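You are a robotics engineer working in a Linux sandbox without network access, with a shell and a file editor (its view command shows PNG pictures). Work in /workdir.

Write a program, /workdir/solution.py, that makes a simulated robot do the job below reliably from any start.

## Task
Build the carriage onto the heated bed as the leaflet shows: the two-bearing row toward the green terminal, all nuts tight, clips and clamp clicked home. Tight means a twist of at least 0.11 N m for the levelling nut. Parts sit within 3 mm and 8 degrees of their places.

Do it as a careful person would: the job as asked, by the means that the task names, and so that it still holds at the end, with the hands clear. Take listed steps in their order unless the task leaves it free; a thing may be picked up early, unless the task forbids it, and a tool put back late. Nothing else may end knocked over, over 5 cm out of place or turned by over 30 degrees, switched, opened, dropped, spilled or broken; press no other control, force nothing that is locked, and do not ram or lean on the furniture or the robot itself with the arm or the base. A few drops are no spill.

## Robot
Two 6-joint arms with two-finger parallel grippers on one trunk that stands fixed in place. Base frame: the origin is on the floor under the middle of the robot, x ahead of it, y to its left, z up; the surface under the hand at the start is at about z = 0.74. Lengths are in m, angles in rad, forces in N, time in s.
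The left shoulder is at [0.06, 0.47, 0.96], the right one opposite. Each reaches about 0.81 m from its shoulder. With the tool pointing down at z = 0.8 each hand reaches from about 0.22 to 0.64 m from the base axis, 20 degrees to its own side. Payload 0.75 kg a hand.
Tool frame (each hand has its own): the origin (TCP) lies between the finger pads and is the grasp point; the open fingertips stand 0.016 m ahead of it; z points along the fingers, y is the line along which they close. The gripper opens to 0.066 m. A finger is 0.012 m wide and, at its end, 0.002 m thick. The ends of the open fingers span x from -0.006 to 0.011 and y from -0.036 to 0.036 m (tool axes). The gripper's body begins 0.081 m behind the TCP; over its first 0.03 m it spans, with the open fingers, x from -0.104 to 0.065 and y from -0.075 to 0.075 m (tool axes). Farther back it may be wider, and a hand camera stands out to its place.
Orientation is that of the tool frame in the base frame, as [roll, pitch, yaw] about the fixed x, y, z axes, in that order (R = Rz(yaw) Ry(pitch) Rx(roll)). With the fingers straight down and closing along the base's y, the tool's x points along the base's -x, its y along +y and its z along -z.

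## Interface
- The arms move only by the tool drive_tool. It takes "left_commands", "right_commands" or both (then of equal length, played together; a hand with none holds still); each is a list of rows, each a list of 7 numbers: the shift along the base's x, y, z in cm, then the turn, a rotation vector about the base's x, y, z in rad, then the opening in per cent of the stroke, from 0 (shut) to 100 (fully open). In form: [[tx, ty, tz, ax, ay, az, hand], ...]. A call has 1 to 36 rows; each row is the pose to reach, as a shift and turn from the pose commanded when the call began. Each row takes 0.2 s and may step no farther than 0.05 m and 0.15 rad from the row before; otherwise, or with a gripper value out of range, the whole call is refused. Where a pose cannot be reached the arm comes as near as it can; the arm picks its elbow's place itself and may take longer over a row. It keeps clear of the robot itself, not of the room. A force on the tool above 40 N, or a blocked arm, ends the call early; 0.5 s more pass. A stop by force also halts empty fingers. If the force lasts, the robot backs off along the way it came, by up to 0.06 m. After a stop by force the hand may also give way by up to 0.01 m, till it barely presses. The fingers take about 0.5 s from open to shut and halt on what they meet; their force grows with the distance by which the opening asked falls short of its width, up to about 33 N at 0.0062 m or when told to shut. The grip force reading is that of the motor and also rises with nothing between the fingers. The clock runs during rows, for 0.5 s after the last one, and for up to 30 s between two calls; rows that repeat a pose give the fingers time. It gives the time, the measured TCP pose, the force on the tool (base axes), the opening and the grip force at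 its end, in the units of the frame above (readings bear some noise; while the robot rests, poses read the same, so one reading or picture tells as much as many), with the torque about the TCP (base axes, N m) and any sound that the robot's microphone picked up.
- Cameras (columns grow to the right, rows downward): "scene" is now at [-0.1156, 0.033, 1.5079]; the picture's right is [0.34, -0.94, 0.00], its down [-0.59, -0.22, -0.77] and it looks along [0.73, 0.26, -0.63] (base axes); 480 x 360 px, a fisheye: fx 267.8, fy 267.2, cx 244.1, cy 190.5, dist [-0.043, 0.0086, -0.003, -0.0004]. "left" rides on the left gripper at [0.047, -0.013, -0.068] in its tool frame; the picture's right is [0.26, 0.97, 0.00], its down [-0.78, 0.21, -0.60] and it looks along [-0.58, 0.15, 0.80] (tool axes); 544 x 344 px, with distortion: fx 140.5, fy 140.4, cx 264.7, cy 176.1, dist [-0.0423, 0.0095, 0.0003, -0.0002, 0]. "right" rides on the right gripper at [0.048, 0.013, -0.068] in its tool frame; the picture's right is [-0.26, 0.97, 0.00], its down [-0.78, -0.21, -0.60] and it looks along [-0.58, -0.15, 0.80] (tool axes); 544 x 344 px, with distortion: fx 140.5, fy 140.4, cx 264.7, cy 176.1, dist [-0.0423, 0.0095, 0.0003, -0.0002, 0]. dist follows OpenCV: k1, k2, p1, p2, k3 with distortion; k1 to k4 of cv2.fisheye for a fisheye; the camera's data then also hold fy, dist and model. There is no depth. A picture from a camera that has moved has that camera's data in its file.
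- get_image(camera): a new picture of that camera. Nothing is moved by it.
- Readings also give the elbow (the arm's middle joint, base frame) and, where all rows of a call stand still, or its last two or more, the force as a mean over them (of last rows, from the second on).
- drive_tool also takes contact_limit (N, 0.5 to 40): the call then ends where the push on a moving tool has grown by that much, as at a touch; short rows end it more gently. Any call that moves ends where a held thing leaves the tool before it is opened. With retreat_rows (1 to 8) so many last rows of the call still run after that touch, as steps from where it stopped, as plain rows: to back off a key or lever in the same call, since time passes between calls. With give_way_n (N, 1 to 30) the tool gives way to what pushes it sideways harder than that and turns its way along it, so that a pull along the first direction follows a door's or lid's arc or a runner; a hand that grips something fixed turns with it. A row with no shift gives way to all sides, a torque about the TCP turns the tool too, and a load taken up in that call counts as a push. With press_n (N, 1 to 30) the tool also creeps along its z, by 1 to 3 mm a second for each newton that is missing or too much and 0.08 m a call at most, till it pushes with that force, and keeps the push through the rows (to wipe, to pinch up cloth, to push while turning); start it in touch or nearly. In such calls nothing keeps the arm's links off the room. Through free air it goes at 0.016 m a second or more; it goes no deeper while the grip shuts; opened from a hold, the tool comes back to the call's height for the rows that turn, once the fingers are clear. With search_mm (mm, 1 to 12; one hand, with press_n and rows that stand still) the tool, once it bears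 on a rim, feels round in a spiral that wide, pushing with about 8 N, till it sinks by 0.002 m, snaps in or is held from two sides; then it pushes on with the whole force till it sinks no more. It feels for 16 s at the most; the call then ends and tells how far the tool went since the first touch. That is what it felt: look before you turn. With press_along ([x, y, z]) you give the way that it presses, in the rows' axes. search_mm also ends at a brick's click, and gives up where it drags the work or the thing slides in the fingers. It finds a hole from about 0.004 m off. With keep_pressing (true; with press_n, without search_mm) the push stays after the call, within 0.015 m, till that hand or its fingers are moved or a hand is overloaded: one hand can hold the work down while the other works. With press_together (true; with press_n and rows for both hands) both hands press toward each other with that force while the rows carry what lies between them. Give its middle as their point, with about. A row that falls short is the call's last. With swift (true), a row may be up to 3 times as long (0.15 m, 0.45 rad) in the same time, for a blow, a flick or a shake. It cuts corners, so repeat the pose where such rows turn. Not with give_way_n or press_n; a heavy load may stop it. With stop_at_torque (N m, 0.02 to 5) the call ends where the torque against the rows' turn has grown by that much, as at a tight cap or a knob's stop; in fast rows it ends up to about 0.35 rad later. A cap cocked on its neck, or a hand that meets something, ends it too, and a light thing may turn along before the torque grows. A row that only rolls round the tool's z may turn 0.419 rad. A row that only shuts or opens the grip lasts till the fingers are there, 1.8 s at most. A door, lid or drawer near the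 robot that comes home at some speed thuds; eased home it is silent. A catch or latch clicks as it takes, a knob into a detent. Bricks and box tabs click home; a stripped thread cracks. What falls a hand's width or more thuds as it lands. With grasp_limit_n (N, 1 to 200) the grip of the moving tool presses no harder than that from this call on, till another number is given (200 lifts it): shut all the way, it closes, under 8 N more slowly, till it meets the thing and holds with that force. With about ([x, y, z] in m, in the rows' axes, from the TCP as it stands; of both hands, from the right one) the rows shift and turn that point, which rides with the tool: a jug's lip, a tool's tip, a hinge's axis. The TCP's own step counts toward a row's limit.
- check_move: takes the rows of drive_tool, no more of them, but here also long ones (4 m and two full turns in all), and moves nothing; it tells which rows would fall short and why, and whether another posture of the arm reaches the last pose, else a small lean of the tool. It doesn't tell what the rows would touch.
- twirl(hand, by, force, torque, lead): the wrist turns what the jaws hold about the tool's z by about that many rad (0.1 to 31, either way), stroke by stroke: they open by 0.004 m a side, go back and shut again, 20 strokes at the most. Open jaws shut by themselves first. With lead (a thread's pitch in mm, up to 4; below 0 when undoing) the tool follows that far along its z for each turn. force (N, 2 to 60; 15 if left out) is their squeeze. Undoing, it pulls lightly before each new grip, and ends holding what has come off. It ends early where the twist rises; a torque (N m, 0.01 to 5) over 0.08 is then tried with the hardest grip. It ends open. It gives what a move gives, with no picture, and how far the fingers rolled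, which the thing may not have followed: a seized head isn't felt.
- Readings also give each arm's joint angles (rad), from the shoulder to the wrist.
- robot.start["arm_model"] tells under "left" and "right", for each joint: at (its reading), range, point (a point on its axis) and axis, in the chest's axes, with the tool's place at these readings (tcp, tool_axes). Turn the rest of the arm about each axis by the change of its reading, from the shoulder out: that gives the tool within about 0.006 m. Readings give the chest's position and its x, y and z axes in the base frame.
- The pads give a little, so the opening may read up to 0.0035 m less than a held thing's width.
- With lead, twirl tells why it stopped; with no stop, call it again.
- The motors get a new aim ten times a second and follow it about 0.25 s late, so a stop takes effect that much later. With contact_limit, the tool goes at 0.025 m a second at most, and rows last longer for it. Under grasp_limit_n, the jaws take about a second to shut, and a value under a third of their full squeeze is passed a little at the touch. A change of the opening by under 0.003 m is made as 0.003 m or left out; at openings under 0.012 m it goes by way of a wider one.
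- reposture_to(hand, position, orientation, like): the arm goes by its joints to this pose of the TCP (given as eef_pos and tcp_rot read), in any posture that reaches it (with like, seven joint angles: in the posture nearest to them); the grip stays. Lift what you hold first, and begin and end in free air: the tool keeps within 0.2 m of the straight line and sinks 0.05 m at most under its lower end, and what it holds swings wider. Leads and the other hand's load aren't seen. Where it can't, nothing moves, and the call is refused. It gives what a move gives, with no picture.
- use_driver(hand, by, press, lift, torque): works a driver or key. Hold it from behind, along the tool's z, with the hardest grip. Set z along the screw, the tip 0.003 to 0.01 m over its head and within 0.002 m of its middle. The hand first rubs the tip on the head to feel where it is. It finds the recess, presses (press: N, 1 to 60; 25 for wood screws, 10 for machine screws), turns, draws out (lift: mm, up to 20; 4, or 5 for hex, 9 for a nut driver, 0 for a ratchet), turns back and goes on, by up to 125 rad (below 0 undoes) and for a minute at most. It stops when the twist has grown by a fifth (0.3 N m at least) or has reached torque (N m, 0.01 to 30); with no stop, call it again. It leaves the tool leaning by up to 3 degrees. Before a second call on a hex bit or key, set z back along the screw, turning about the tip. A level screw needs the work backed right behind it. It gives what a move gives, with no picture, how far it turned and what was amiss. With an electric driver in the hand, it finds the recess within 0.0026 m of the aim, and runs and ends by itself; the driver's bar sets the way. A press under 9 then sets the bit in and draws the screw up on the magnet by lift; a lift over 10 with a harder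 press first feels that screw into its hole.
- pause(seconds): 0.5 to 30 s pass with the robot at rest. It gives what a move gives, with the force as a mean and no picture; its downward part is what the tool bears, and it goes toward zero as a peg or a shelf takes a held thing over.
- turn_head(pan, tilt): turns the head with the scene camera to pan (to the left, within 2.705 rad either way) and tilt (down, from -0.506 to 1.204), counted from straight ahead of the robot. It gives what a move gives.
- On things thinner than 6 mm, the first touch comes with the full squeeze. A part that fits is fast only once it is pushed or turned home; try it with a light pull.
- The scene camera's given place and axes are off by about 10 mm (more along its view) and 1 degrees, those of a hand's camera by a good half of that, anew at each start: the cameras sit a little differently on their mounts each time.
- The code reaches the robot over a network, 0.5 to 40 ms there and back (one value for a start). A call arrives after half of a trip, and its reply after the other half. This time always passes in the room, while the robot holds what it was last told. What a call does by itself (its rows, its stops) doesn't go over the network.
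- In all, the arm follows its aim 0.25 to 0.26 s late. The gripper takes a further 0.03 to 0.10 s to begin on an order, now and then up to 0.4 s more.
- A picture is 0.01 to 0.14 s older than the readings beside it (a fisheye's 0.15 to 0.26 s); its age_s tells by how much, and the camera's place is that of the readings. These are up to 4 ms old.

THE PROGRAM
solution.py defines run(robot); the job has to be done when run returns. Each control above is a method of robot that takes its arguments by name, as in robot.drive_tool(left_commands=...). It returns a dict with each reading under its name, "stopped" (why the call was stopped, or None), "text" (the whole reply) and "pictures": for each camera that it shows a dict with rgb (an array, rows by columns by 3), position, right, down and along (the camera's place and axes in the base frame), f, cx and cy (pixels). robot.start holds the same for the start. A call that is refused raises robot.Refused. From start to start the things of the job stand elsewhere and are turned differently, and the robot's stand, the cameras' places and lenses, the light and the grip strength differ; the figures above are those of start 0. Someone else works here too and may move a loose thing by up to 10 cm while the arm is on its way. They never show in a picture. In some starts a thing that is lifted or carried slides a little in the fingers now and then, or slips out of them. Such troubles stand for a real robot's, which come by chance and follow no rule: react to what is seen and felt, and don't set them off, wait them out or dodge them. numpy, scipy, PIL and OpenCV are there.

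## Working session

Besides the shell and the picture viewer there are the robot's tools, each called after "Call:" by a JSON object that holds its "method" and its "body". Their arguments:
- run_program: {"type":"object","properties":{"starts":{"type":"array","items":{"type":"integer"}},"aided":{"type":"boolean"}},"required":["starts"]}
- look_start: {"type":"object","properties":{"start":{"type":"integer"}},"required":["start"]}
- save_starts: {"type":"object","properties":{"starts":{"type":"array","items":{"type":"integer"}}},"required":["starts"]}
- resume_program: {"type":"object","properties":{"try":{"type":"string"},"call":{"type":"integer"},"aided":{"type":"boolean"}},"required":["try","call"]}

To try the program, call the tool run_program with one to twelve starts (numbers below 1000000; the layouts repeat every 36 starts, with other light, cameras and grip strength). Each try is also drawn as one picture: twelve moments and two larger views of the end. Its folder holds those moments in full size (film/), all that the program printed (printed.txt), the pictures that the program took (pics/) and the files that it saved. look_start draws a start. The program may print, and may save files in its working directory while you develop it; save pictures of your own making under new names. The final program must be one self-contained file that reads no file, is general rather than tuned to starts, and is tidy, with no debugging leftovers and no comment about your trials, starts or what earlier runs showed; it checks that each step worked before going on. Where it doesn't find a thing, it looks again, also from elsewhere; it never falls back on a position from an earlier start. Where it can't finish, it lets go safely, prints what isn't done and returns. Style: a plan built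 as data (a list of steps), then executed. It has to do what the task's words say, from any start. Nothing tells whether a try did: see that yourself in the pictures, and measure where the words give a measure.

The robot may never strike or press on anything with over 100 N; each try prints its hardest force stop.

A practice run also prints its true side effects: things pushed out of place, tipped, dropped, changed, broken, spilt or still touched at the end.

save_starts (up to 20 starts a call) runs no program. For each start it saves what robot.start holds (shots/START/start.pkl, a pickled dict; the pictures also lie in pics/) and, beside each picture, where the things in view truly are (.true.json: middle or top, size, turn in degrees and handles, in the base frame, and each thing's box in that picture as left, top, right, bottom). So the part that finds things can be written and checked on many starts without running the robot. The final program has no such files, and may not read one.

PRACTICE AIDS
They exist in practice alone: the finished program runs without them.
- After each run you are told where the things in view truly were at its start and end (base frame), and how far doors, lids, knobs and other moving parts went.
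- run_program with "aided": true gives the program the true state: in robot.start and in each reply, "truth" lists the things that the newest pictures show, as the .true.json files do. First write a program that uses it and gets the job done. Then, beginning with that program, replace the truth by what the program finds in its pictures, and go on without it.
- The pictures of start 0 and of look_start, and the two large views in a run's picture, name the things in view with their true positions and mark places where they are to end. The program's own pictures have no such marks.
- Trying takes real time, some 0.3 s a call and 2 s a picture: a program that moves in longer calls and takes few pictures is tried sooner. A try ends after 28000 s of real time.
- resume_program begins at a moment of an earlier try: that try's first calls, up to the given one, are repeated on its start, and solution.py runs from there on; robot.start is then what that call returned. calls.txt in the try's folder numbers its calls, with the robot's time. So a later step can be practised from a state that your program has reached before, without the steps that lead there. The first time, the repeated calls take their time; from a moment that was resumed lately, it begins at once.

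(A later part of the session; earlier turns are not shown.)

```bash
cd /workdir && ls -la . src dev runs && wc -l src/*.py dev/*.py
```

```text
.:
total 68
drwxr-xr-x  8 agent agent  4096 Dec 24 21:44 .
drwxr-xr-x 22 root  root   4096 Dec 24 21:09 ..
drwxr-xr-x  2 agent agent  4096 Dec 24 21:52 dev
-rw-r--r--  1 agent agent  1520 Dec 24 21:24 lay.py
drwxr-xr-x  2 agent agent  4096 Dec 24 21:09 pics
drwxr-xr-x  9 agent agent  4096 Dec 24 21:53 runs
drwxr-xr-x 38 agent agent  4096 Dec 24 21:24 shots
-rw-r--r--  1 agent agent 25436 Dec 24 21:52 solution.py
drwxr-xr-x  2 agent agent  4096 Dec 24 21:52 src
drwxr-xr-x  3 agent agent  4096 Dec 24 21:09 start0
-rw-r--r--  1 agent agent   440 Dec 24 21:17 tl.py

dev:
total 116
drwxr-xr-x 2 agent agent  4096 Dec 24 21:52 .
drwxr-xr-x 8 agent agent  4096 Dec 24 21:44 ..
-rw-r--r-- 1 agent agent  2878 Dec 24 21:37 ba005.pkl
-rw-r--r-- 1 agent agent  3636 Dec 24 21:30 base.py
-rw-r--r-- 1 agent agent   975 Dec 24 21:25 cam.py
-rw-r--r-- 1 agent agent  1330 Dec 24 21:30 e1.py
-rw-r--r-- 1 agent agent   961 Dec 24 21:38 e2.py
-rw-r--r-- 1 agent agent   655 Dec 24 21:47 e3.py
-rw-r--r-- 1 agent agent  1942 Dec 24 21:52 e4.py
-rw-r--r-- 1 agent agent   320 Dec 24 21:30 fake.py
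-rw-r--r-- 1 agent agent  4507 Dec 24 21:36 gridba.py
-rw-r--r-- 1 agent agent  1248 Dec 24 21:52 harness.py
-rw-r--r-- 1 agent agent  2489 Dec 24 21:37 kfit.py
-rw-r--r-- 1 agent agent   848 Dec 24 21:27 mont.py
-rw-r--r-- 1 agent agent   873 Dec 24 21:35 ortho.py
-rw-r--r-- 1 agent agent 33404 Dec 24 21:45 poses.pkl
-rw-r--r-- 1 agent agent  1546 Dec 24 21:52 t_cal.py
-rw-r--r-- 1 agent agent   808 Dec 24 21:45 t_k2.py
-rw-r--r-- 1 agent agent  2310 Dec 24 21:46 t_k3.py
-rw-r--r-- 1 agent agent  2485 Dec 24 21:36 vis.py

runs:
total 36
drwxr-xr-x 9 agent agent 4096 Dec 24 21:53 .
drwxr-xr-x 8 agent agent 4096 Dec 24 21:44 ..
drwxr-xr-x 3 agent agent 4096 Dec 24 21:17 002_start1
drwxr-xr-x 4 agent agent 4096 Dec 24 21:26 004_start0
drwxr-xr-x 4 agent agent 4096 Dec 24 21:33 005_start0
drwxr-xr-x 4 agent agent 4096 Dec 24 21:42 006_start11
drwxr-xr-x 4 agent agent 4096 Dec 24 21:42 006_start7
drwxr-xr-x 4 agent agent 4096 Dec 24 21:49 007_start7
drwxr-xr-x 4 agent agent 4096 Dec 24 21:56 008_start7

src:
total 32
drwxr-xr-x 2 agent agent  4096 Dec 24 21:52 .
drwxr-xr-x 8 agent agent  4096 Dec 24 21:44 ..
-rw-r--r-- 1 agent agent  3894 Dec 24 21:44 a_geometry.py
-rw-r--r-- 1 agent agent 12096 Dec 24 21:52 b_pictures.py
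-rw-r--r-- 1 agent agent  6256 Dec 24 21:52 d_arm.py
  124 src/a_geometry.py
  265 src/b_pictures.py
  136 src/d_arm.py
   72 dev/base.py
   16 dev/cam.py
   36 dev/e1.py
   14 dev/e2.py
   17 dev/e3.py
   32 dev/e4.py
   10 dev/fake.py
   84 dev/gridba.py
   22 dev/harness.py
   42 dev/kfit.py
   17 dev/mont.py
   14 dev/ortho.py
   24 dev/t_cal.py
   16 dev/t_k2.py
   31 dev/t_k3.py
   41 dev/vis.py
 1013 total
```

```bash
cd /workdir && cat src/a_geometry.py src/d_arm.py
```

```text
import cv2
import numpy as np
from scipy.ndimage import gaussian_filter1d
from scipy.optimize import least_squares
from scipy.spatial.transform import Rotation

# ---------------------------------------------------------------- geometry

TABLE = 0.74
UP = np.array([0.0, 0.0, 1.0])
DOWN = np.diag([-1.0, 1.0, -1.0])          # tool axes with the fingers straight down


def rot_z(a):
    c, s = np.cos(a), np.sin(a)
    return np.array([[c, -s, 0], [s, c, 0], [0, 0, 1.0]])


def rot_y(a):
    c, s = np.cos(a), np.sin(a)
    return np.array([[c, 0, s], [0, 1.0, 0], [-s, 0, c]])


def rot_of(vector):
    return cv2.Rodrigues(np.asarray(vector, float))[0]


def vector_of(R):
    return Rotation.from_matrix(R).as_rotvec()


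def wrap(a, period=2 * np.pi):
    return (a + period / 2) % period - period / 2


def norm(v):
    return np.linalg.norm(v, axis=-1)


def heading(a):
    return np.array([np.cos(a), np.sin(a), 0.0])


class Pose:
    """A place p and axes R (as columns); `a @ b` chains poses or maps points."""

    def __init__(self, p=(0, 0, 0), R=None):
        self.p = np.array(p, float)
        self.R = np.eye(3) if R is None else np.array(R, float)

    def __matmul__(self, other):
        if isinstance(other, Pose):
            return Pose(self.p + self.R @ other.p, self.R @ other.R)
        return np.asarray(other, float) @ self.R.T + self.p

    def inv(self):
        return Pose(-self.R.T @ self.p, self.R.T)

    def shifted(self, d):
        return Pose(self.p + d, self.R)

    def raised(self, h):
        return Pose(self.p + h * UP, self.R)

    def turned(self, vector, about=None):
        Q = rot_of(vector)
        about = self.p if about is None else np.asarray(about, float)
        return Pose(about + Q @ (self.p - about), Q @ self.R)

    def toward(self, other, share):
        turn = rot_of(share * vector_of(other.R @ self.R.T))
        return Pose(self.p + share * (other.p - self.p), turn @ self.R)

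    @property
    def yaw(self):
        return np.arctan2(self.R[1, 0], self.R[0, 0])


def flat(x, y, yaw=0.0, z=TABLE):
    return Pose((x, y, z), rot_z(yaw))


def tool_pose(p, yaw, lean=0.0, toward=None):
    """Fingers down at p, the camera looking along yaw, the tips leaning toward a heading."""
    toward = yaw if toward is None else toward
    return Pose(p, rot_of(lean * heading(toward - np.pi / 2)) @ rot_z(yaw) @ DOWN)


# ---------------------------------------------------------------- arm kinematics

SHOULDER = {"left": np.array([0.06, 0.47, 0.96]), "right": np.array([0.06, -0.47, 0.96])}
UPPER_ARM, FOREARM, HAND = np.array([0.0595, 0.0, 0.3]), 0.3, 0.1998
JOINT_LOW = np.array([-3.05, -1.81, 0.40, -3.05, -1.83, -3.05])
JOINT_HIGH = np.array([3.05, 1.22, 3.10, 3.05, 2.19, 3.05])


def forward(side, q):
    upper = rot_z(q[0]) @ rot_y(q[1])
    fore = upper @ rot_y(q[2])
    R = fore @ rot_z(q[3]) @ rot_y(q[4]) @ rot_z(q[5])
    return Pose(SHOULDER[side] + upper @ UPPER_ARM + fore[:, 2] * FOREARM + R[:, 2] * HAND, R)


def inverse(side, pose):
    """Joint angles (elbow up, wrist bent down) for a tool pose, or None."""
    w = pose.p - pose.R[:, 2] * HAND - SHOULDER[side]
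    upper, crank = norm(UPPER_ARM), np.arctan2(UPPER_ARM[0], UPPER_ARM[2])
    c = (w @ w - upper ** 2 - FOREARM ** 2) / (2 * upper * FOREARM)
    if abs(c) > 1:
        return None
    bend = np.arccos(c)
    waist = np.arctan2(w[1], w[0])
    lift = (np.arctan2(norm(w[:2]), w[2]) - crank
            - np.arctan2(FOREARM * np.sin(bend), upper + FOREARM * c))
    M = (rot_z(waist) @ rot_y(lift + bend + crank)).T @ pose.R
    return np.array([waist, lift, bend + crank, np.arctan2(M[1, 2], M[0, 2]),
                     np.arccos(np.clip(M[2, 2], -1, 1)), np.arctan2(M[2, 1], -M[2, 0])])


def read_pose(reply, side):
    R = Rotation.from_euler("xyz", reply[side + "_tcp_rot"]).as_matrix()
    return Pose(reply[side + "_eef_pos"], R)


# ---------------------------------------------------------------- moving an arm

STROKE = 0.066
PLAY = np.array([3.5, 12.0, 5.0, 1.5, 2.5, 2.5]) * 1e-3      # half of each joint's dead band
FINE = np.array([0.6, 0.9, 1.2, 2.5, 2.5, 6.0]) * 1e-3       # smallest step worth asking of a joint


class Trouble(Exception):
    """A step did not work out."""


class Arm:
    """One arm, steered in true poses through its calibration and the play of its joints."""

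    def __init__(self, robot, side):
        self.robot, self.side = robot, side
        self.rig = Calibration(side, robot.start["pictures"][side], read_pose(robot.start, side))
        self.opening, self.play = STROKE, np.zeros(6)
        self.take(robot.start)
        self.aim = self.joints.copy()

    def take(self, reply):
        self.reply = reply
        q = inverse(self.side, read_pose(reply, self.side))
        if q is None:
            mirror = -1 if self.side == "left" else 1
            q = np.array(reply[self.side + "_joint angles"])[[0, 1, 3, 4, 5, 6]] * [mirror, 1, 1, mirror, 1, mirror]
        self.joints = q
        self.width = reply[self.side + "_width"]

    @property
    def pose(self):
        return self.rig.tool(self.joints)

    def slack(self, pose):
        """How far the joints stay from their limits at this pose; negative if it is out of reach."""
        q = self.rig.joints_for(pose)
        if q is None:
            return -1.0
        return min((q - JOINT_LOW).min(), (JOINT_HIGH - q).min(), q[4] - 0.25)

    def drive(self, aims, **options):
        """Send the joint aims as rows of one call."""
        start, before = forward(self.side, self.aim), self.joints
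        rows = []
        for q in aims:
            pose = forward(self.side, q)
            rows.append([*(100 * (pose.p - start.p)), *vector_of(pose.R @ start.R.T),
                         100 * min(1.0, self.opening / STROKE)])
        self.take(self.robot.drive_tool(**{self.side + "_commands": rows}, **options))
        moved = self.joints - before
        self.play = np.clip(self.play + aims[-1] - self.aim - moved, -PLAY, PLAY)
        sliding = (np.abs(moved) > 0.012) & (moved * (aims[-1] - self.aim) > 0)
        self.play[sliding] = (np.sign(moved) * PLAY)[sliding]
        self.aim = aims[-1].copy()
        if self.reply["stopped"]:
            self.aim, self.play = self.joints.copy(), np.zeros(6)
        return self.reply["stopped"]

    def route(self, start, goal, step):
        """Joint values along a straight line, rolling the hand the way its joint allows."""
        first = self.rig.joints_for(start)
        if first is None or self.rig.joints_for(goal) is None:
            raise Trouble("a pose is out of reach")
        axis = np.cross(start.R[:, 2], goal.R[:, 2])
        swing = axis / (norm(axis) + 1e-12) * np.arctan2(norm(axis), start.R[:, 2] @ goal.R[:, 2])
        short = Pose(R=(rot_of(swing) @ start.R).T @ goal.R).yaw
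        for roll in (short, short - np.sign(short) * 2 * np.pi):
            count = int(max(1, np.ceil(norm(goal.p - start.p) / step), np.ceil(np.hypot(norm(swing), roll) / 0.13)))
            path = [first] + [self.rig.joints_for(Pose(start.p + s * (goal.p - start.p),
                                                       rot_of(s * swing) @ start.R @ rot_z(s * roll)))
                              for s in np.arange(1, count + 1) / count]
            if all(q is not None for q in path) and np.abs(np.diff(path, axis=0)).max() < 1.5:
                return path[1:]
        first, last = self.joints, self.rig.joints_for(goal)
        count = int(np.ceil(np.abs(last - first).sum() / 0.13 + norm(goal.p - start.p) / step))
        return list(np.linspace(first, last, count + 1)[1:])

    def follow(self, path, rest=1, **options):
        """Run along joint values, taking up each joint's play where it turns back."""
        lag, play, here, aims = self.aim - self.joints - self.play, self.play, self.joints, []
        for q in path:
            worth = np.abs(q - here) > FINE
            play = np.where(worth, np.sign(q - here) * PLAY, play)
            here = np.where(worth, q, here)
            aims.append(here + lag + play)
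        aims += aims[-1:] * rest
        for i in range(0, len(aims), 20):
            if self.drive(aims[i:i + 20], **options):
                return self.reply["stopped"]
        return None

    def move(self, *goals, step=0.03, rest=1):
        """Through free air along straight lines."""
        path, start = [], self.pose
        for goal in goals:
            path, start = path + self.route(start, goal, step), goal
        stopped = self.follow(path, rest)
        if stopped:
            raise Trouble(f"the {self.side} arm was stopped: {stopped}")

    def miss(self, goal):
        pose = self.pose
        return goal.p - pose.p, vector_of(goal.R @ pose.R.T)

    def settle(self, goal, within=0.0006, tries=8, height=0.0012, angle=0.02):
        """Correct until the tool stands at the goal; gives the sideways miss."""
        for _ in range(tries):
            shift, turn = self.miss(goal)
            if norm(shift[:2]) < within and abs(shift[2]) < height and norm(turn) < angle:
                break
            self.follow([self.correction(goal)], rest=0)
        return norm(self.miss(goal)[0][:2])

    def correction(self, goal):
        """Joint values for a small correction; the wrist is left alone while it is nearly right."""
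        q = self.rig.joints_for(goal)
        if q is None:
            raise Trouble("a pose is out of reach")
        q[3:] = np.where(np.abs(q - self.joints)[3:] < 0.009, self.joints[3:], q[3:])
        for _ in range(2):
            p = self.rig.tool(q).p
            J = np.stack([(self.rig.tool(q + 1e-5 * e).p - p) / 1e-5 for e in np.eye(6)[:3]], 1)
            q[:3] += np.linalg.solve(J.T @ J + 1e-4 * np.eye(3), J.T @ (goal.p - p))
        return q

    def grip(self, opening, force=None):
        self.opening = opening
        self.drive([self.aim], **({} if force is None else {"grasp_limit_n": force}))
        return self.width

    def look(self):
        picture = self.robot.get_image(camera=self.side)["pictures"][self.side]
        return Shot(picture, self.rig.camera(self.joints), self.joints)
```

```bash
cd /workdir && cat src/b_pictures.py
```

```text
# ---------------------------------------------------------------- pictures

MAT_SIZE = np.array([0.38, 0.58])
GRID_STEP, GRID_MARGIN = 0.05, 0.0046
MAT_COLOUR = np.array([78.0, 114.0, 84.0])


def given_pose(picture):
    u, _, v = np.linalg.svd(np.array([picture[k] for k in ("right", "down", "along")], float).T)
    return Pose(picture["position"], u @ v)


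class Shot:
    """A picture with its lens and the camera's pose."""

    def __init__(self, picture, pose=None, joints=None):
        self.raw = picture["rgb"].astype(np.float32)
        self.rgb = self.raw
        self.pose = pose or given_pose(picture)
        self.joints = joints
        self.fisheye = picture["model"] == "fisheye"
        self.f = np.array([picture["f"], picture["fy"]], float)
        self.c = np.array([picture["cx"], picture["cy"]], float) - 0.5
        self.dist = np.array(picture["dist"], float)
        self.size = np.array(self.raw.shape[1::-1])

    def project(self, points, pose=None):
        pose = pose or self.pose
        c = (points - pose.p) @ pose.R
        n = np.clip(c[..., :2] / np.maximum(c[..., 2:], 1e-4), -4, 4)
        k, r2 = self.dist, (n * n).sum(-1, keepdims=True) + 1e-12
        if self.fisheye:
            a = np.arctan(np.sqrt(r2))
            n = n * a * (1 + k[0] * a ** 2 + k[1] * a ** 4 + k[2] * a ** 6 + k[3] * a ** 8) / np.sqrt(r2)
        else:
            p = k[[3, 2]]
            n = n * (1 + k[0] * r2 + k[1] * r2 ** 2 + 2 * (n * p).sum(-1, keepdims=True)) + p * r2
        return n * self.f + self.c

    def rays(self, uv):
        K = np.array([[self.f[0], 0, self.c[0]], [0, self.f[1], self.c[1]], [0, 0, 1]])
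        uv = np.asarray(uv, float).reshape(-1, 1, 2)
        if self.fisheye:
            n = cv2.fisheye.undistortPoints(uv, K, self.dist)
        else:
            n = cv2.undistortPointsIter(uv, K, self.dist, None, None, (3, 40, 1e-7))
        return np.c_[n.reshape(-1, 2), np.ones(len(uv))] @ self.pose.R.T

    def on_plane(self, uv, z):
        d = self.rays(uv)
        return self.pose.p + d * (z - self.pose.p[2]) / np.minimum(d[:, 2:], -1e-3)

    def inside(self, uv, margin=2):
        return ((uv > margin) & (uv < self.size - 1 - margin)).all(-1)

    @staticmethod
    def sample(image, uv):
        flat_uv = uv.reshape(-1, 2).astype(np.float32)
        count = len(flat_uv)
        padded = np.zeros((count // 512 + 1, 512, 2), np.float32)
        padded.reshape(-1, 2)[:count] = flat_uv
        out = cv2.remap(image, padded, None, cv2.INTER_LINEAR, borderMode=cv2.BORDER_REPLICATE)
        return out.reshape((-1,) + image.shape[2:])[:count].reshape(uv.shape[:-1] + image.shape[2:])

    def profiles(self, image, ends, reach, along=8):
        """Mean profiles of an image across short pieces of line, `ends` being (n, 2, 3)."""
        share = (np.arange(along)[:, None] + 0.5) / along
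        uv = self.project(ends[:, :1] + share * (ends[:, 1:] - ends[:, :1]))
        way = uv[:, -1] - uv[:, 0]
        normal = way[:, ::-1] * [-1, 1] / (norm(way)[:, None] + 1e-9)
        offsets = np.arange(-reach - 3, reach + 3.01, 0.5)
        spots = uv[:, :, None] + normal[:, None, None] * offsets[:, None]
        return self.sample(image, spots).mean(1), offsets, normal

    def balance(self, mat):
        """Scale the colours so that the mat has its reference colour; False if it is hardly seen."""
        x, y = np.meshgrid(np.arange(0.02, 0.37, 0.006), np.arange(0.02, 0.57, 0.006))
        uv = self.project(mat @ np.c_[x.ravel(), y.ravel(), 0 * x.ravel()])
        uv = uv[self.inside(uv)]
        colours = self.sample(cv2.GaussianBlur(self.raw, (0, 0), 1.5), uv)
        r, g, b = colours.T
        green = colours[(g > 1.08 * r) & (g > 1.05 * b) & (g > 35) & (g < 2.4 * r) & (b > 0.55 * r)]
        if len(green) < 60:
            return False
        self.rgb = self.raw * (MAT_COLOUR / np.median(green, 0)).astype(np.float32)
        return True

    def mat_mask(self):
        smooth = cv2.GaussianBlur(self.rgb, (0, 0), 1.2) / MAT_COLOUR.astype(np.float32) + 0.02
        r, g, b = smooth.transpose(2, 0, 1)
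        return (np.abs(r / g - 1) < 0.16) & (np.abs(b / g - 1) < 0.14) & (g > 0.5) & (g < 1.6)


def peaks(response, offsets):
    """Sub-pixel offset, height and index of each row's peak, and whether it is a true peak."""
    rows = np.arange(len(response))
    j = 6 + np.argmax(response[:, 6:-6], 1)
    a, b, c = response[rows, j - 1], response[rows, j], response[rows, j + 1]
    shift = 0.25 * (a - c) / np.minimum(a - 2 * b + c, -1e-9)
    return offsets[j] + np.clip(shift, -0.25, 0.25), b, j, (b >= a) & (b >= c)


def pieces(a, b, length):
    """The line from a to b cut into pieces of about that length, as (n, 2, 3)."""
    points = np.linspace(a, b, max(1, int(round(norm(np.subtract(b, a)) / length))) + 1)
    return np.stack([points[:-1], points[1:]], 1)


def outline(corners, length):
    return np.concatenate([pieces(a, b, length) for a, b in zip(corners, np.roll(corners, -1, 0))])


class Marks:
    """Where pieces of a model's lines were found in one picture."""

    def __init__(self, shot, points, world, offset, normal, weight=1.0):
        self.shot, self.points, self.normal = shot, points, normal
        self.weight = np.broadcast_to(weight, offset.shape)
        self.uv = shot.project(world) + offset[:, None] * normal

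    def errors(self, pose, camera=None):
        miss = self.shot.project(pose @ self.points, camera) - self.uv
        return (miss * self.normal).sum(1) * self.weight


def solve(errors, x, spread, scale, rounds=6):
    """Robust Gauss-Newton; x has a prior of that spread around zero."""
    x = np.array(x, float)
    for _ in range(rounds):
        r = errors(x)
        J = np.stack([(errors(x + 1e-5 * e) - r) / 1e-5 for e in np.eye(len(x))], 1)
        w = 1 / (1 + (r / scale) ** 2) / scale ** 2
        H = J.T @ (J * w[:, None]) + np.diag(1 / np.square(spread))
        step = np.linalg.solve(H, -J.T @ (r * w) - x / np.square(spread))
        x += step
        if np.abs(step).max() < 1e-5:
            break
    return x, np.linalg.inv(H)


# ---------------------------------------------------------------- the mat as a gauge for the arms

MAT_BORDER = outline(np.array([[0, 0, 0], [1, 0, 0], [1, 1, 0], [0, 1, 0]]) * [*MAT_SIZE, 0], 0.02)
MAT_GRID = np.concatenate(
    [pieces((x, 0.0171, 0), (x, 0.5671, 0), 0.025) for x in GRID_MARGIN + GRID_STEP * np.arange(1, 8)]
    + [pieces((0.0171, y, 0), (0.3671, y, 0), 0.025) for y in GRID_MARGIN + GRID_STEP * np.arange(1, 12)])


def in_view(shot, pose, ends, farthest, shortest=5):
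    world = pose @ ends
    uv = shot.project(world)
    keep = (shot.inside(uv, 4).all(1) & (norm(world.mean(1) - shot.pose.p) < farthest)
            & (norm(uv[:, 1] - uv[:, 0]) > shortest))
    return ends[keep], world[keep]


def border_marks(shot, mat, reach):
    """The mat's edge against the wooden table."""
    ends, world = in_view(shot, mat, MAT_BORDER, 0.45, 3)
    colours, offsets, normal = shot.profiles(shot.rgb, world, reach)
    inward = shot.project(world.mean(1) * 0.99 + 0.01 * (mat @ [*MAT_SIZE / 2, 0])) - shot.project(world.mean(1))
    flip = (inward * normal).sum(1) > 0
    colours[flip], normal[flip] = colours[flip, ::-1], -normal[flip]
    r, g, b = np.moveaxis(colours + 1, 2, 0)
    is_mat = (g > 1.2 * r) & (g > 1.15 * b) & (g > 50)
    is_wood = (r > 1.05 * g) & (r < 1.6 * g) & (g > 1.25 * b) & (r > 120)
    response = gaussian_filter1d(r, 1.5, order=1) * np.roll(is_mat, 6, 1) * np.roll(is_wood, -5, 1)
    offset, height, _, found = peaks(response, offsets)
    k = found & (height > 4)
    return Marks(shot, ends[k].mean(1), world[k].mean(1), offset[k], normal[k], 0.4)


def grid_marks(shot, mat, reach):
    """The faint lines printed on the mat."""
    if not hasattr(shot, "ridges"):
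        clear = cv2.erode(shot.mat_mask().astype(np.uint8), np.ones((5, 5))).astype(np.float32)
        level = np.log(shot.rgb.sum(2) + 10)
        around = cv2.GaussianBlur(level * clear, (0, 0), 3.5) / (cv2.GaussianBlur(clear, (0, 0), 3.5) + 1e-6)
        shot.ridges = np.dstack([(level - around) * clear, clear])
    ends, world = in_view(shot, mat, MAT_GRID, 0.26, 8)
    both, offsets, normal = shot.profiles(shot.ridges, world, reach, 24)
    offset, height, j, found = peaks(gaussian_filter1d(both[..., 0], 1.8), offsets)
    clear = np.take_along_axis(both[..., 1], j[:, None] + np.arange(-4, 5), 1).min(1) > 0.75
    k = found & clear & (height > 0.005)
    return Marks(shot, ends[k].mean(1), world[k].mean(1), offset[k], normal[k], np.minimum(height[k] / 0.02, 1))


def find_mat(shot):
    """The mat's pose from a scene picture, to a centimetre or two, or None."""
    step = 0.004
    x, y = np.meshgrid(np.arange(0.1, 0.9, step), np.arange(-0.6, 0.6, step), indexing="ij")
    r, g, b = np.moveaxis(shot.sample(shot.raw, shot.project(np.dstack([x, y, 0 * x + TABLE]))), 2, 0)
    green = ((g > 1.12 * r) & (g > 1.08 * b) & (g > 35)).astype(np.float32)
    best = (0.2, None)
    size = np.round(MAT_SIZE / step).astype(int)
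    for yaw in np.radians(np.arange(-12, 13, 2)):
        turn = cv2.getRotationMatrix2D((green.shape[1] / 2, green.shape[0] / 2), -np.degrees(yaw), 1)
        turned = cv2.warpAffine(green, turn, green.shape[::-1])
        fill = cv2.matchTemplate(turned, np.ones(size, np.float32), cv2.TM_CCORR) / size.prod()
        if fill.max() > best[0]:
            rows, cols = np.nonzero(fill > 0.997 * fill.max())
            col, row = cv2.invertAffineTransform(turn) @ [cols.mean(), rows.mean(), 1]
            best = (fill.max(), flat(0.1 + (row - 0.5) * step, -0.6 + (col - 0.5) * step, yaw))
    return best[1]


class Calibration:
    """An arm's joint offsets, its sag, its stand's lean and its camera's seat on the hand."""

    SPREAD = np.r_[0.02, 0.01, 0.01, 0.05, 0.05, 0.05, [0.008] * 3, 0.005, 0.005, 0.012,
                   0.005, 0.005, [0.002] * 3, 0.003, 0.003]

    def __init__(self, side, picture, tool):
        self.side, self.nominal = side, tool.inv() @ given_pose(picture)
        self.set(np.zeros(len(self.SPREAD)))

    def set(self, x):
        self.x = x
        self.mount = Pose(self.nominal.p + self.nominal.R @ x[9:12], self.nominal.R @ rot_of(x[6:9]))
        self.stand = Pose().turned([x[12], x[13], 0], SHOULDER[self.side]).shifted(x[14:17])

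    def offsets(self, q):
        load = np.sin([q[1] + 0.2, q[1] + q[2]])
        return self.x[:6] + [0, self.x[17] * load[0], self.x[18] * load[1], 0, 0, 0]

    def tool(self, joints):
        return self.stand @ forward(self.side, joints + self.offsets(joints))

    def camera(self, joints):
        return self.tool(joints) @ self.mount

    def joints_for(self, pose):
        q = inverse(self.side, self.stand.inv() @ pose)
        return None if q is None else q - self.offsets(q)


def calibrate(rigs, shots, rough_mat, reaches=(45, 25, 12, 6, 5, 3, 2, 2)):
    """Fit the arms' calibrations and the mat's pose to the mat's lines; gives the mat and the share that fits."""
    spread = np.concatenate([rig.SPREAD for rig in rigs] + [[0.03, 0.03, 0.05]])

    def unpack(x):
        for rig, part in zip(rigs, np.split(x[:-3], len(rigs))):
            rig.set(part)
        return flat(*(rough_mat.p[:2] + x[-3:-1]), rough_mat.yaw + x[-1])

    def errors(x):
        mat = unpack(x)
        return np.concatenate([m.errors(mat, rig.camera(m.shot.joints)) for rig, m in marks])

    x = np.concatenate([rig.x for rig in rigs] + [np.zeros(3)])
    for reach in reaches:
        mat, marks = unpack(x), []
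        for rig in rigs:
            for shot in shots[rig.side]:
                shot.pose = rig.camera(shot.joints)
                if reach > 10:
                    shot.balance(mat)
                marks.append((rig, border_marks(shot, mat, reach)))
                if reach < 6:
                    marks.append((rig, grid_marks(shot, mat, reach)))
        x, covariance = solve(errors, x, spread, max(0.25, reach / 10), 4)
    good = np.abs(errors(x)) < 0.5
    return unpack(x), good.mean() if good.sum() > 200 else 0.0, covariance
```

```bash
cd /workdir && cat dev/harness.py dev/e4.py tl.py dev/t_cal.py dev/mont.py
```

```text
# ---- development harness
import pickle, time, os
np.set_printoptions(precision=4, suppress=True, linewidth=170)
class Rec:
    def __init__(s, robot, n0=0):
        s.r=robot; s.start=robot.start; s.Refused=robot.Refused; s.log=[]; s.n=n0; s.truth=robot.start.get('truth'); s.t0=time.time(); s.npic=0
    def __getattr__(s, name):
        if name.startswith('__'): raise AttributeError(name)
        def call(**kw):
            t=time.time(); r=getattr(s.r,name)(**kw); s.n+=1
            if r.get('truth'): s.truth=r['truth']
            s.log.append((s.n,name,kw,r,time.time()-t)); return r
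        return call
    def save(s):
        pickle.dump((s.start,s.log),open('rec.pkl','wb'))
        for n in set(l[1] for l in s.log):
            t=[l[4] for l in s.log if l[1]==n]; say('time',n,len(t),round(sum(t),1))
        print('real',round(time.time()-s.t0))
def say(*a):
    with open('say.txt','a') as f: print(*a,file=f)
def show(arm,goal,tag=''):
    d,r=arm.miss(goal); say(f'[{arm.robot.n}] {tag} {arm.side[0]} at',(arm.pose.p*1000).round(1),'miss',(d*1000).round(1),np.degrees(r).round(1),'lag',((arm.aim-arm.joints)*1000).round(0),'F',arm.reply[arm.side+'_ft_force'],'w',arm.width,arm.reply['stopped'] or '',arm.reply.get('sound',''))
PARK={'left':tool_pose((0.30,0.45,0.95),0),'right':tool_pose((0.30,-0.45,0.95),0)}
VIEWS=[(0.38,0.2,0.86,0,0,0),(0.38,0.2,0.86,-1.5,0,0),(0.38,0.05,0.86,0,0,0),(0.38,0.05,0.86,1.3,0,0),(0.40,0.15,0.86,1.5,0.5,-1.5),(0.40,0.15,0.86,1.5,0.4,1.5),(0.5,0.0,0.86,0.6,0.55,-0.8),(0.5,0.0,0.86,-0.8,0.55,-0.8),(0.56,0.05,0.86,-2,0.6,-0.7),(0.45,0.2,0.86,-3.0,0.0,0),(0.40,0.2,0.86,0,-0.4,0)]
def setup(robot):
    arms={s:Arm(robot,s) for s in ('left','right')}
    for a in arms.values(): a.move(PARK[a.side])
    robot.turn_head(pan=0.0,tilt=0.9)
    m0=find_mat(Shot(robot.get_image(camera='scene')['pictures']['scene']))
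    shots={}
    for a,sg in [(arms['right'],-1),(arms['left'],1)]:
        shots[a.side]=[]
        for x,y,z,yaw,t,az in VIEWS:
            g=tool_pose((x,sg*y,z),sg*yaw,t,sg*az);a.move(g);show(a,g,'view');shots[a.side].append(a.look())
        a.move(PARK[a.side])
    mat,share,cov=calibrate([a.rig for a in arms.values()],shots,m0)
    say('mat',m0.p,mat.p,mat.yaw,share)
    for a in arms.values(): say(a.rig.x)
    return arms,mat,shots
def checkpoint(robot,arms,name,**extra):
    st={s:{k:v for k,v in a.__dict__.items() if k not in('robot','rig','reply')}|{'x':a.rig.x,'nom':(a.rig.nominal.p,a.rig.nominal.R)} for s,a in arms.items()}
    pickle.dump((robot.n,st,extra),open(f'ck_{name}.pkl','wb'));print('checkpoint',name,robot.n)
def run(robot):
    robot=Rec(robot)
    try:
        arms,mat,shots=setup(robot);checkpoint(robot,arms,'cal',mat=(*mat.p[:2],mat.yaw))
        L=arms['left']
        for p,yaw,t in [((0.42,0.15,0.83),0.3,0),((0.5,0.3,0.83),-1,0),((0.5,0.05,0.83),-0.7,0.5)]:
            g=tool_pose(p,yaw,t);L.move(g);show(L,g,'move')
            for k in range(6): L.follow([L.correction(g)],rest=0);show(L,g,' fix')
            for k in range(8):
                g=g.raised(-0.003);L.follow([L.correction(g)],rest=0);show(L,g,' down')
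            L.move(g.raised(0.05))
    finally: robot.save()
import json,sys,glob
def things(s):
    out={}
    for c in ['scene','left','right']:
        for t in json.load(open(f'shots/{s}/pics/000_{c}.true.json'))['things']:
            out[(t['name'],tuple(t['centre']))]=t
    return sorted(out.values(),key=lambda t:t['name'])
if __name__=='__main__':
    for s in sys.argv[1:]:
        print('start',s)
        for t in things(s):
            print('  ',{k:v for k,v in t.items() if k!='box'})
import sys,pickle,time
exec(open('/workdir/src/a_geometry.py').read()+open('/workdir/src/b_pictures.py').read())
np.set_printoptions(precision=4,suppress=True,linewidth=160)
def load(run,start):
    d=pickle.load(open(f'/workdir/shots/{start}/start.pkl','rb'))
    P=[e for e in pickle.load(open(f'/workdir/runs/{run}/log.pkl','rb')) if e[0]=='pic']
    rigs=[Calibration(s,d['pictures'][s],read_pose(d,s)) for s in ('left','right')]
    shots={s:[Shot(e[5],None,inverse(s,read_pose(e[4],s))) for e in P if e[1]==s] for s in ('left','right')}
    m0=find_mat(Shot(d['pictures']['scene']))
    t=time.time();mat,share,cov=calibrate(rigs,shots,m0)
    return d,P,rigs,shots,mat,share,cov,m0
if __name__=='__main__':
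  for run,st in [('005_start0',0),('006_start7',7),('006_start11',11)]:
    t=time.time();d,P,rigs,shots,mat,share,cov,m0=load(run,st)
    print(run,m0.p,m0.yaw,'->',mat.p,np.degrees(mat.yaw),share,time.time()-t)
    sd=np.sqrt(np.diag(cov))
    for i,r in enumerate(rigs):
        print(' ',r.side,np.degrees(r.x[:9]).round(2),(r.x[9:]*1000).round(1),'sd',(sd[19*i+9:19*i+12]*1000).round(1))
        D=[]
        for s in shots[r.side]:
            M=[grid_marks(s,mat,2),border_marks(s,mat,2)]
            x,c=solve(lambda x:np.concatenate([m.errors(mat,s.pose.turned(x[:3]).shifted(x[3:])) for m in M]),np.zeros(6),[0.01]*3+[0.003]*3,0.25)
            D.append(np.r_[np.degrees(x[:3]),x[3:]*1000,len(M[0].uv),len(M[1].uv)])
        D=np.array(D);print('     rms',np.sqrt((D**2).mean(0)).round(2),'max',np.abs(D).max(0).round(2))
import sys,cv2,numpy as np
# mont.py out scale cols [crop=x0,y0,x1,y1] [rot] files...
out,sc,cols=sys.argv[1],float(sys.argv[2]),int(sys.argv[3]); a=sys.argv[4:]
crop=None;rot=False
if a[0].startswith('crop='): crop=[int(v) for v in a[0][5:].split(',')]; a=a[1:]
if a[0]=='rot': rot=True;a=a[1:]
ims=[]
for f in a:
    im=cv2.imread(f)
    if crop: im=im[crop[1]:crop[3],crop[0]:crop[2]]
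    if rot: im=im[::-1,::-1]
    im=cv2.resize(im,None,fx=sc,fy=sc,interpolation=cv2.INTER_CUBIC)
    cv2.putText(im,f.split('/')[-1][:-4],(3,14),0,0.5,(0,255,255),1); ims.append(im)
h=max(i.shape[0] for i in ims);w=max(i.shape[1] for i in ims)
ims=[cv2.copyMakeBorder(i,0,h-i.shape[0],0,w-i.shape[1],0) for i in ims]
while len(ims)%cols: ims.append(np.zeros_like(ims[0]))
cv2.imwrite(out,np.vstack([np.hstack(ims[i:i+cols]) for i in range(0,len(ims),cols)]))
```

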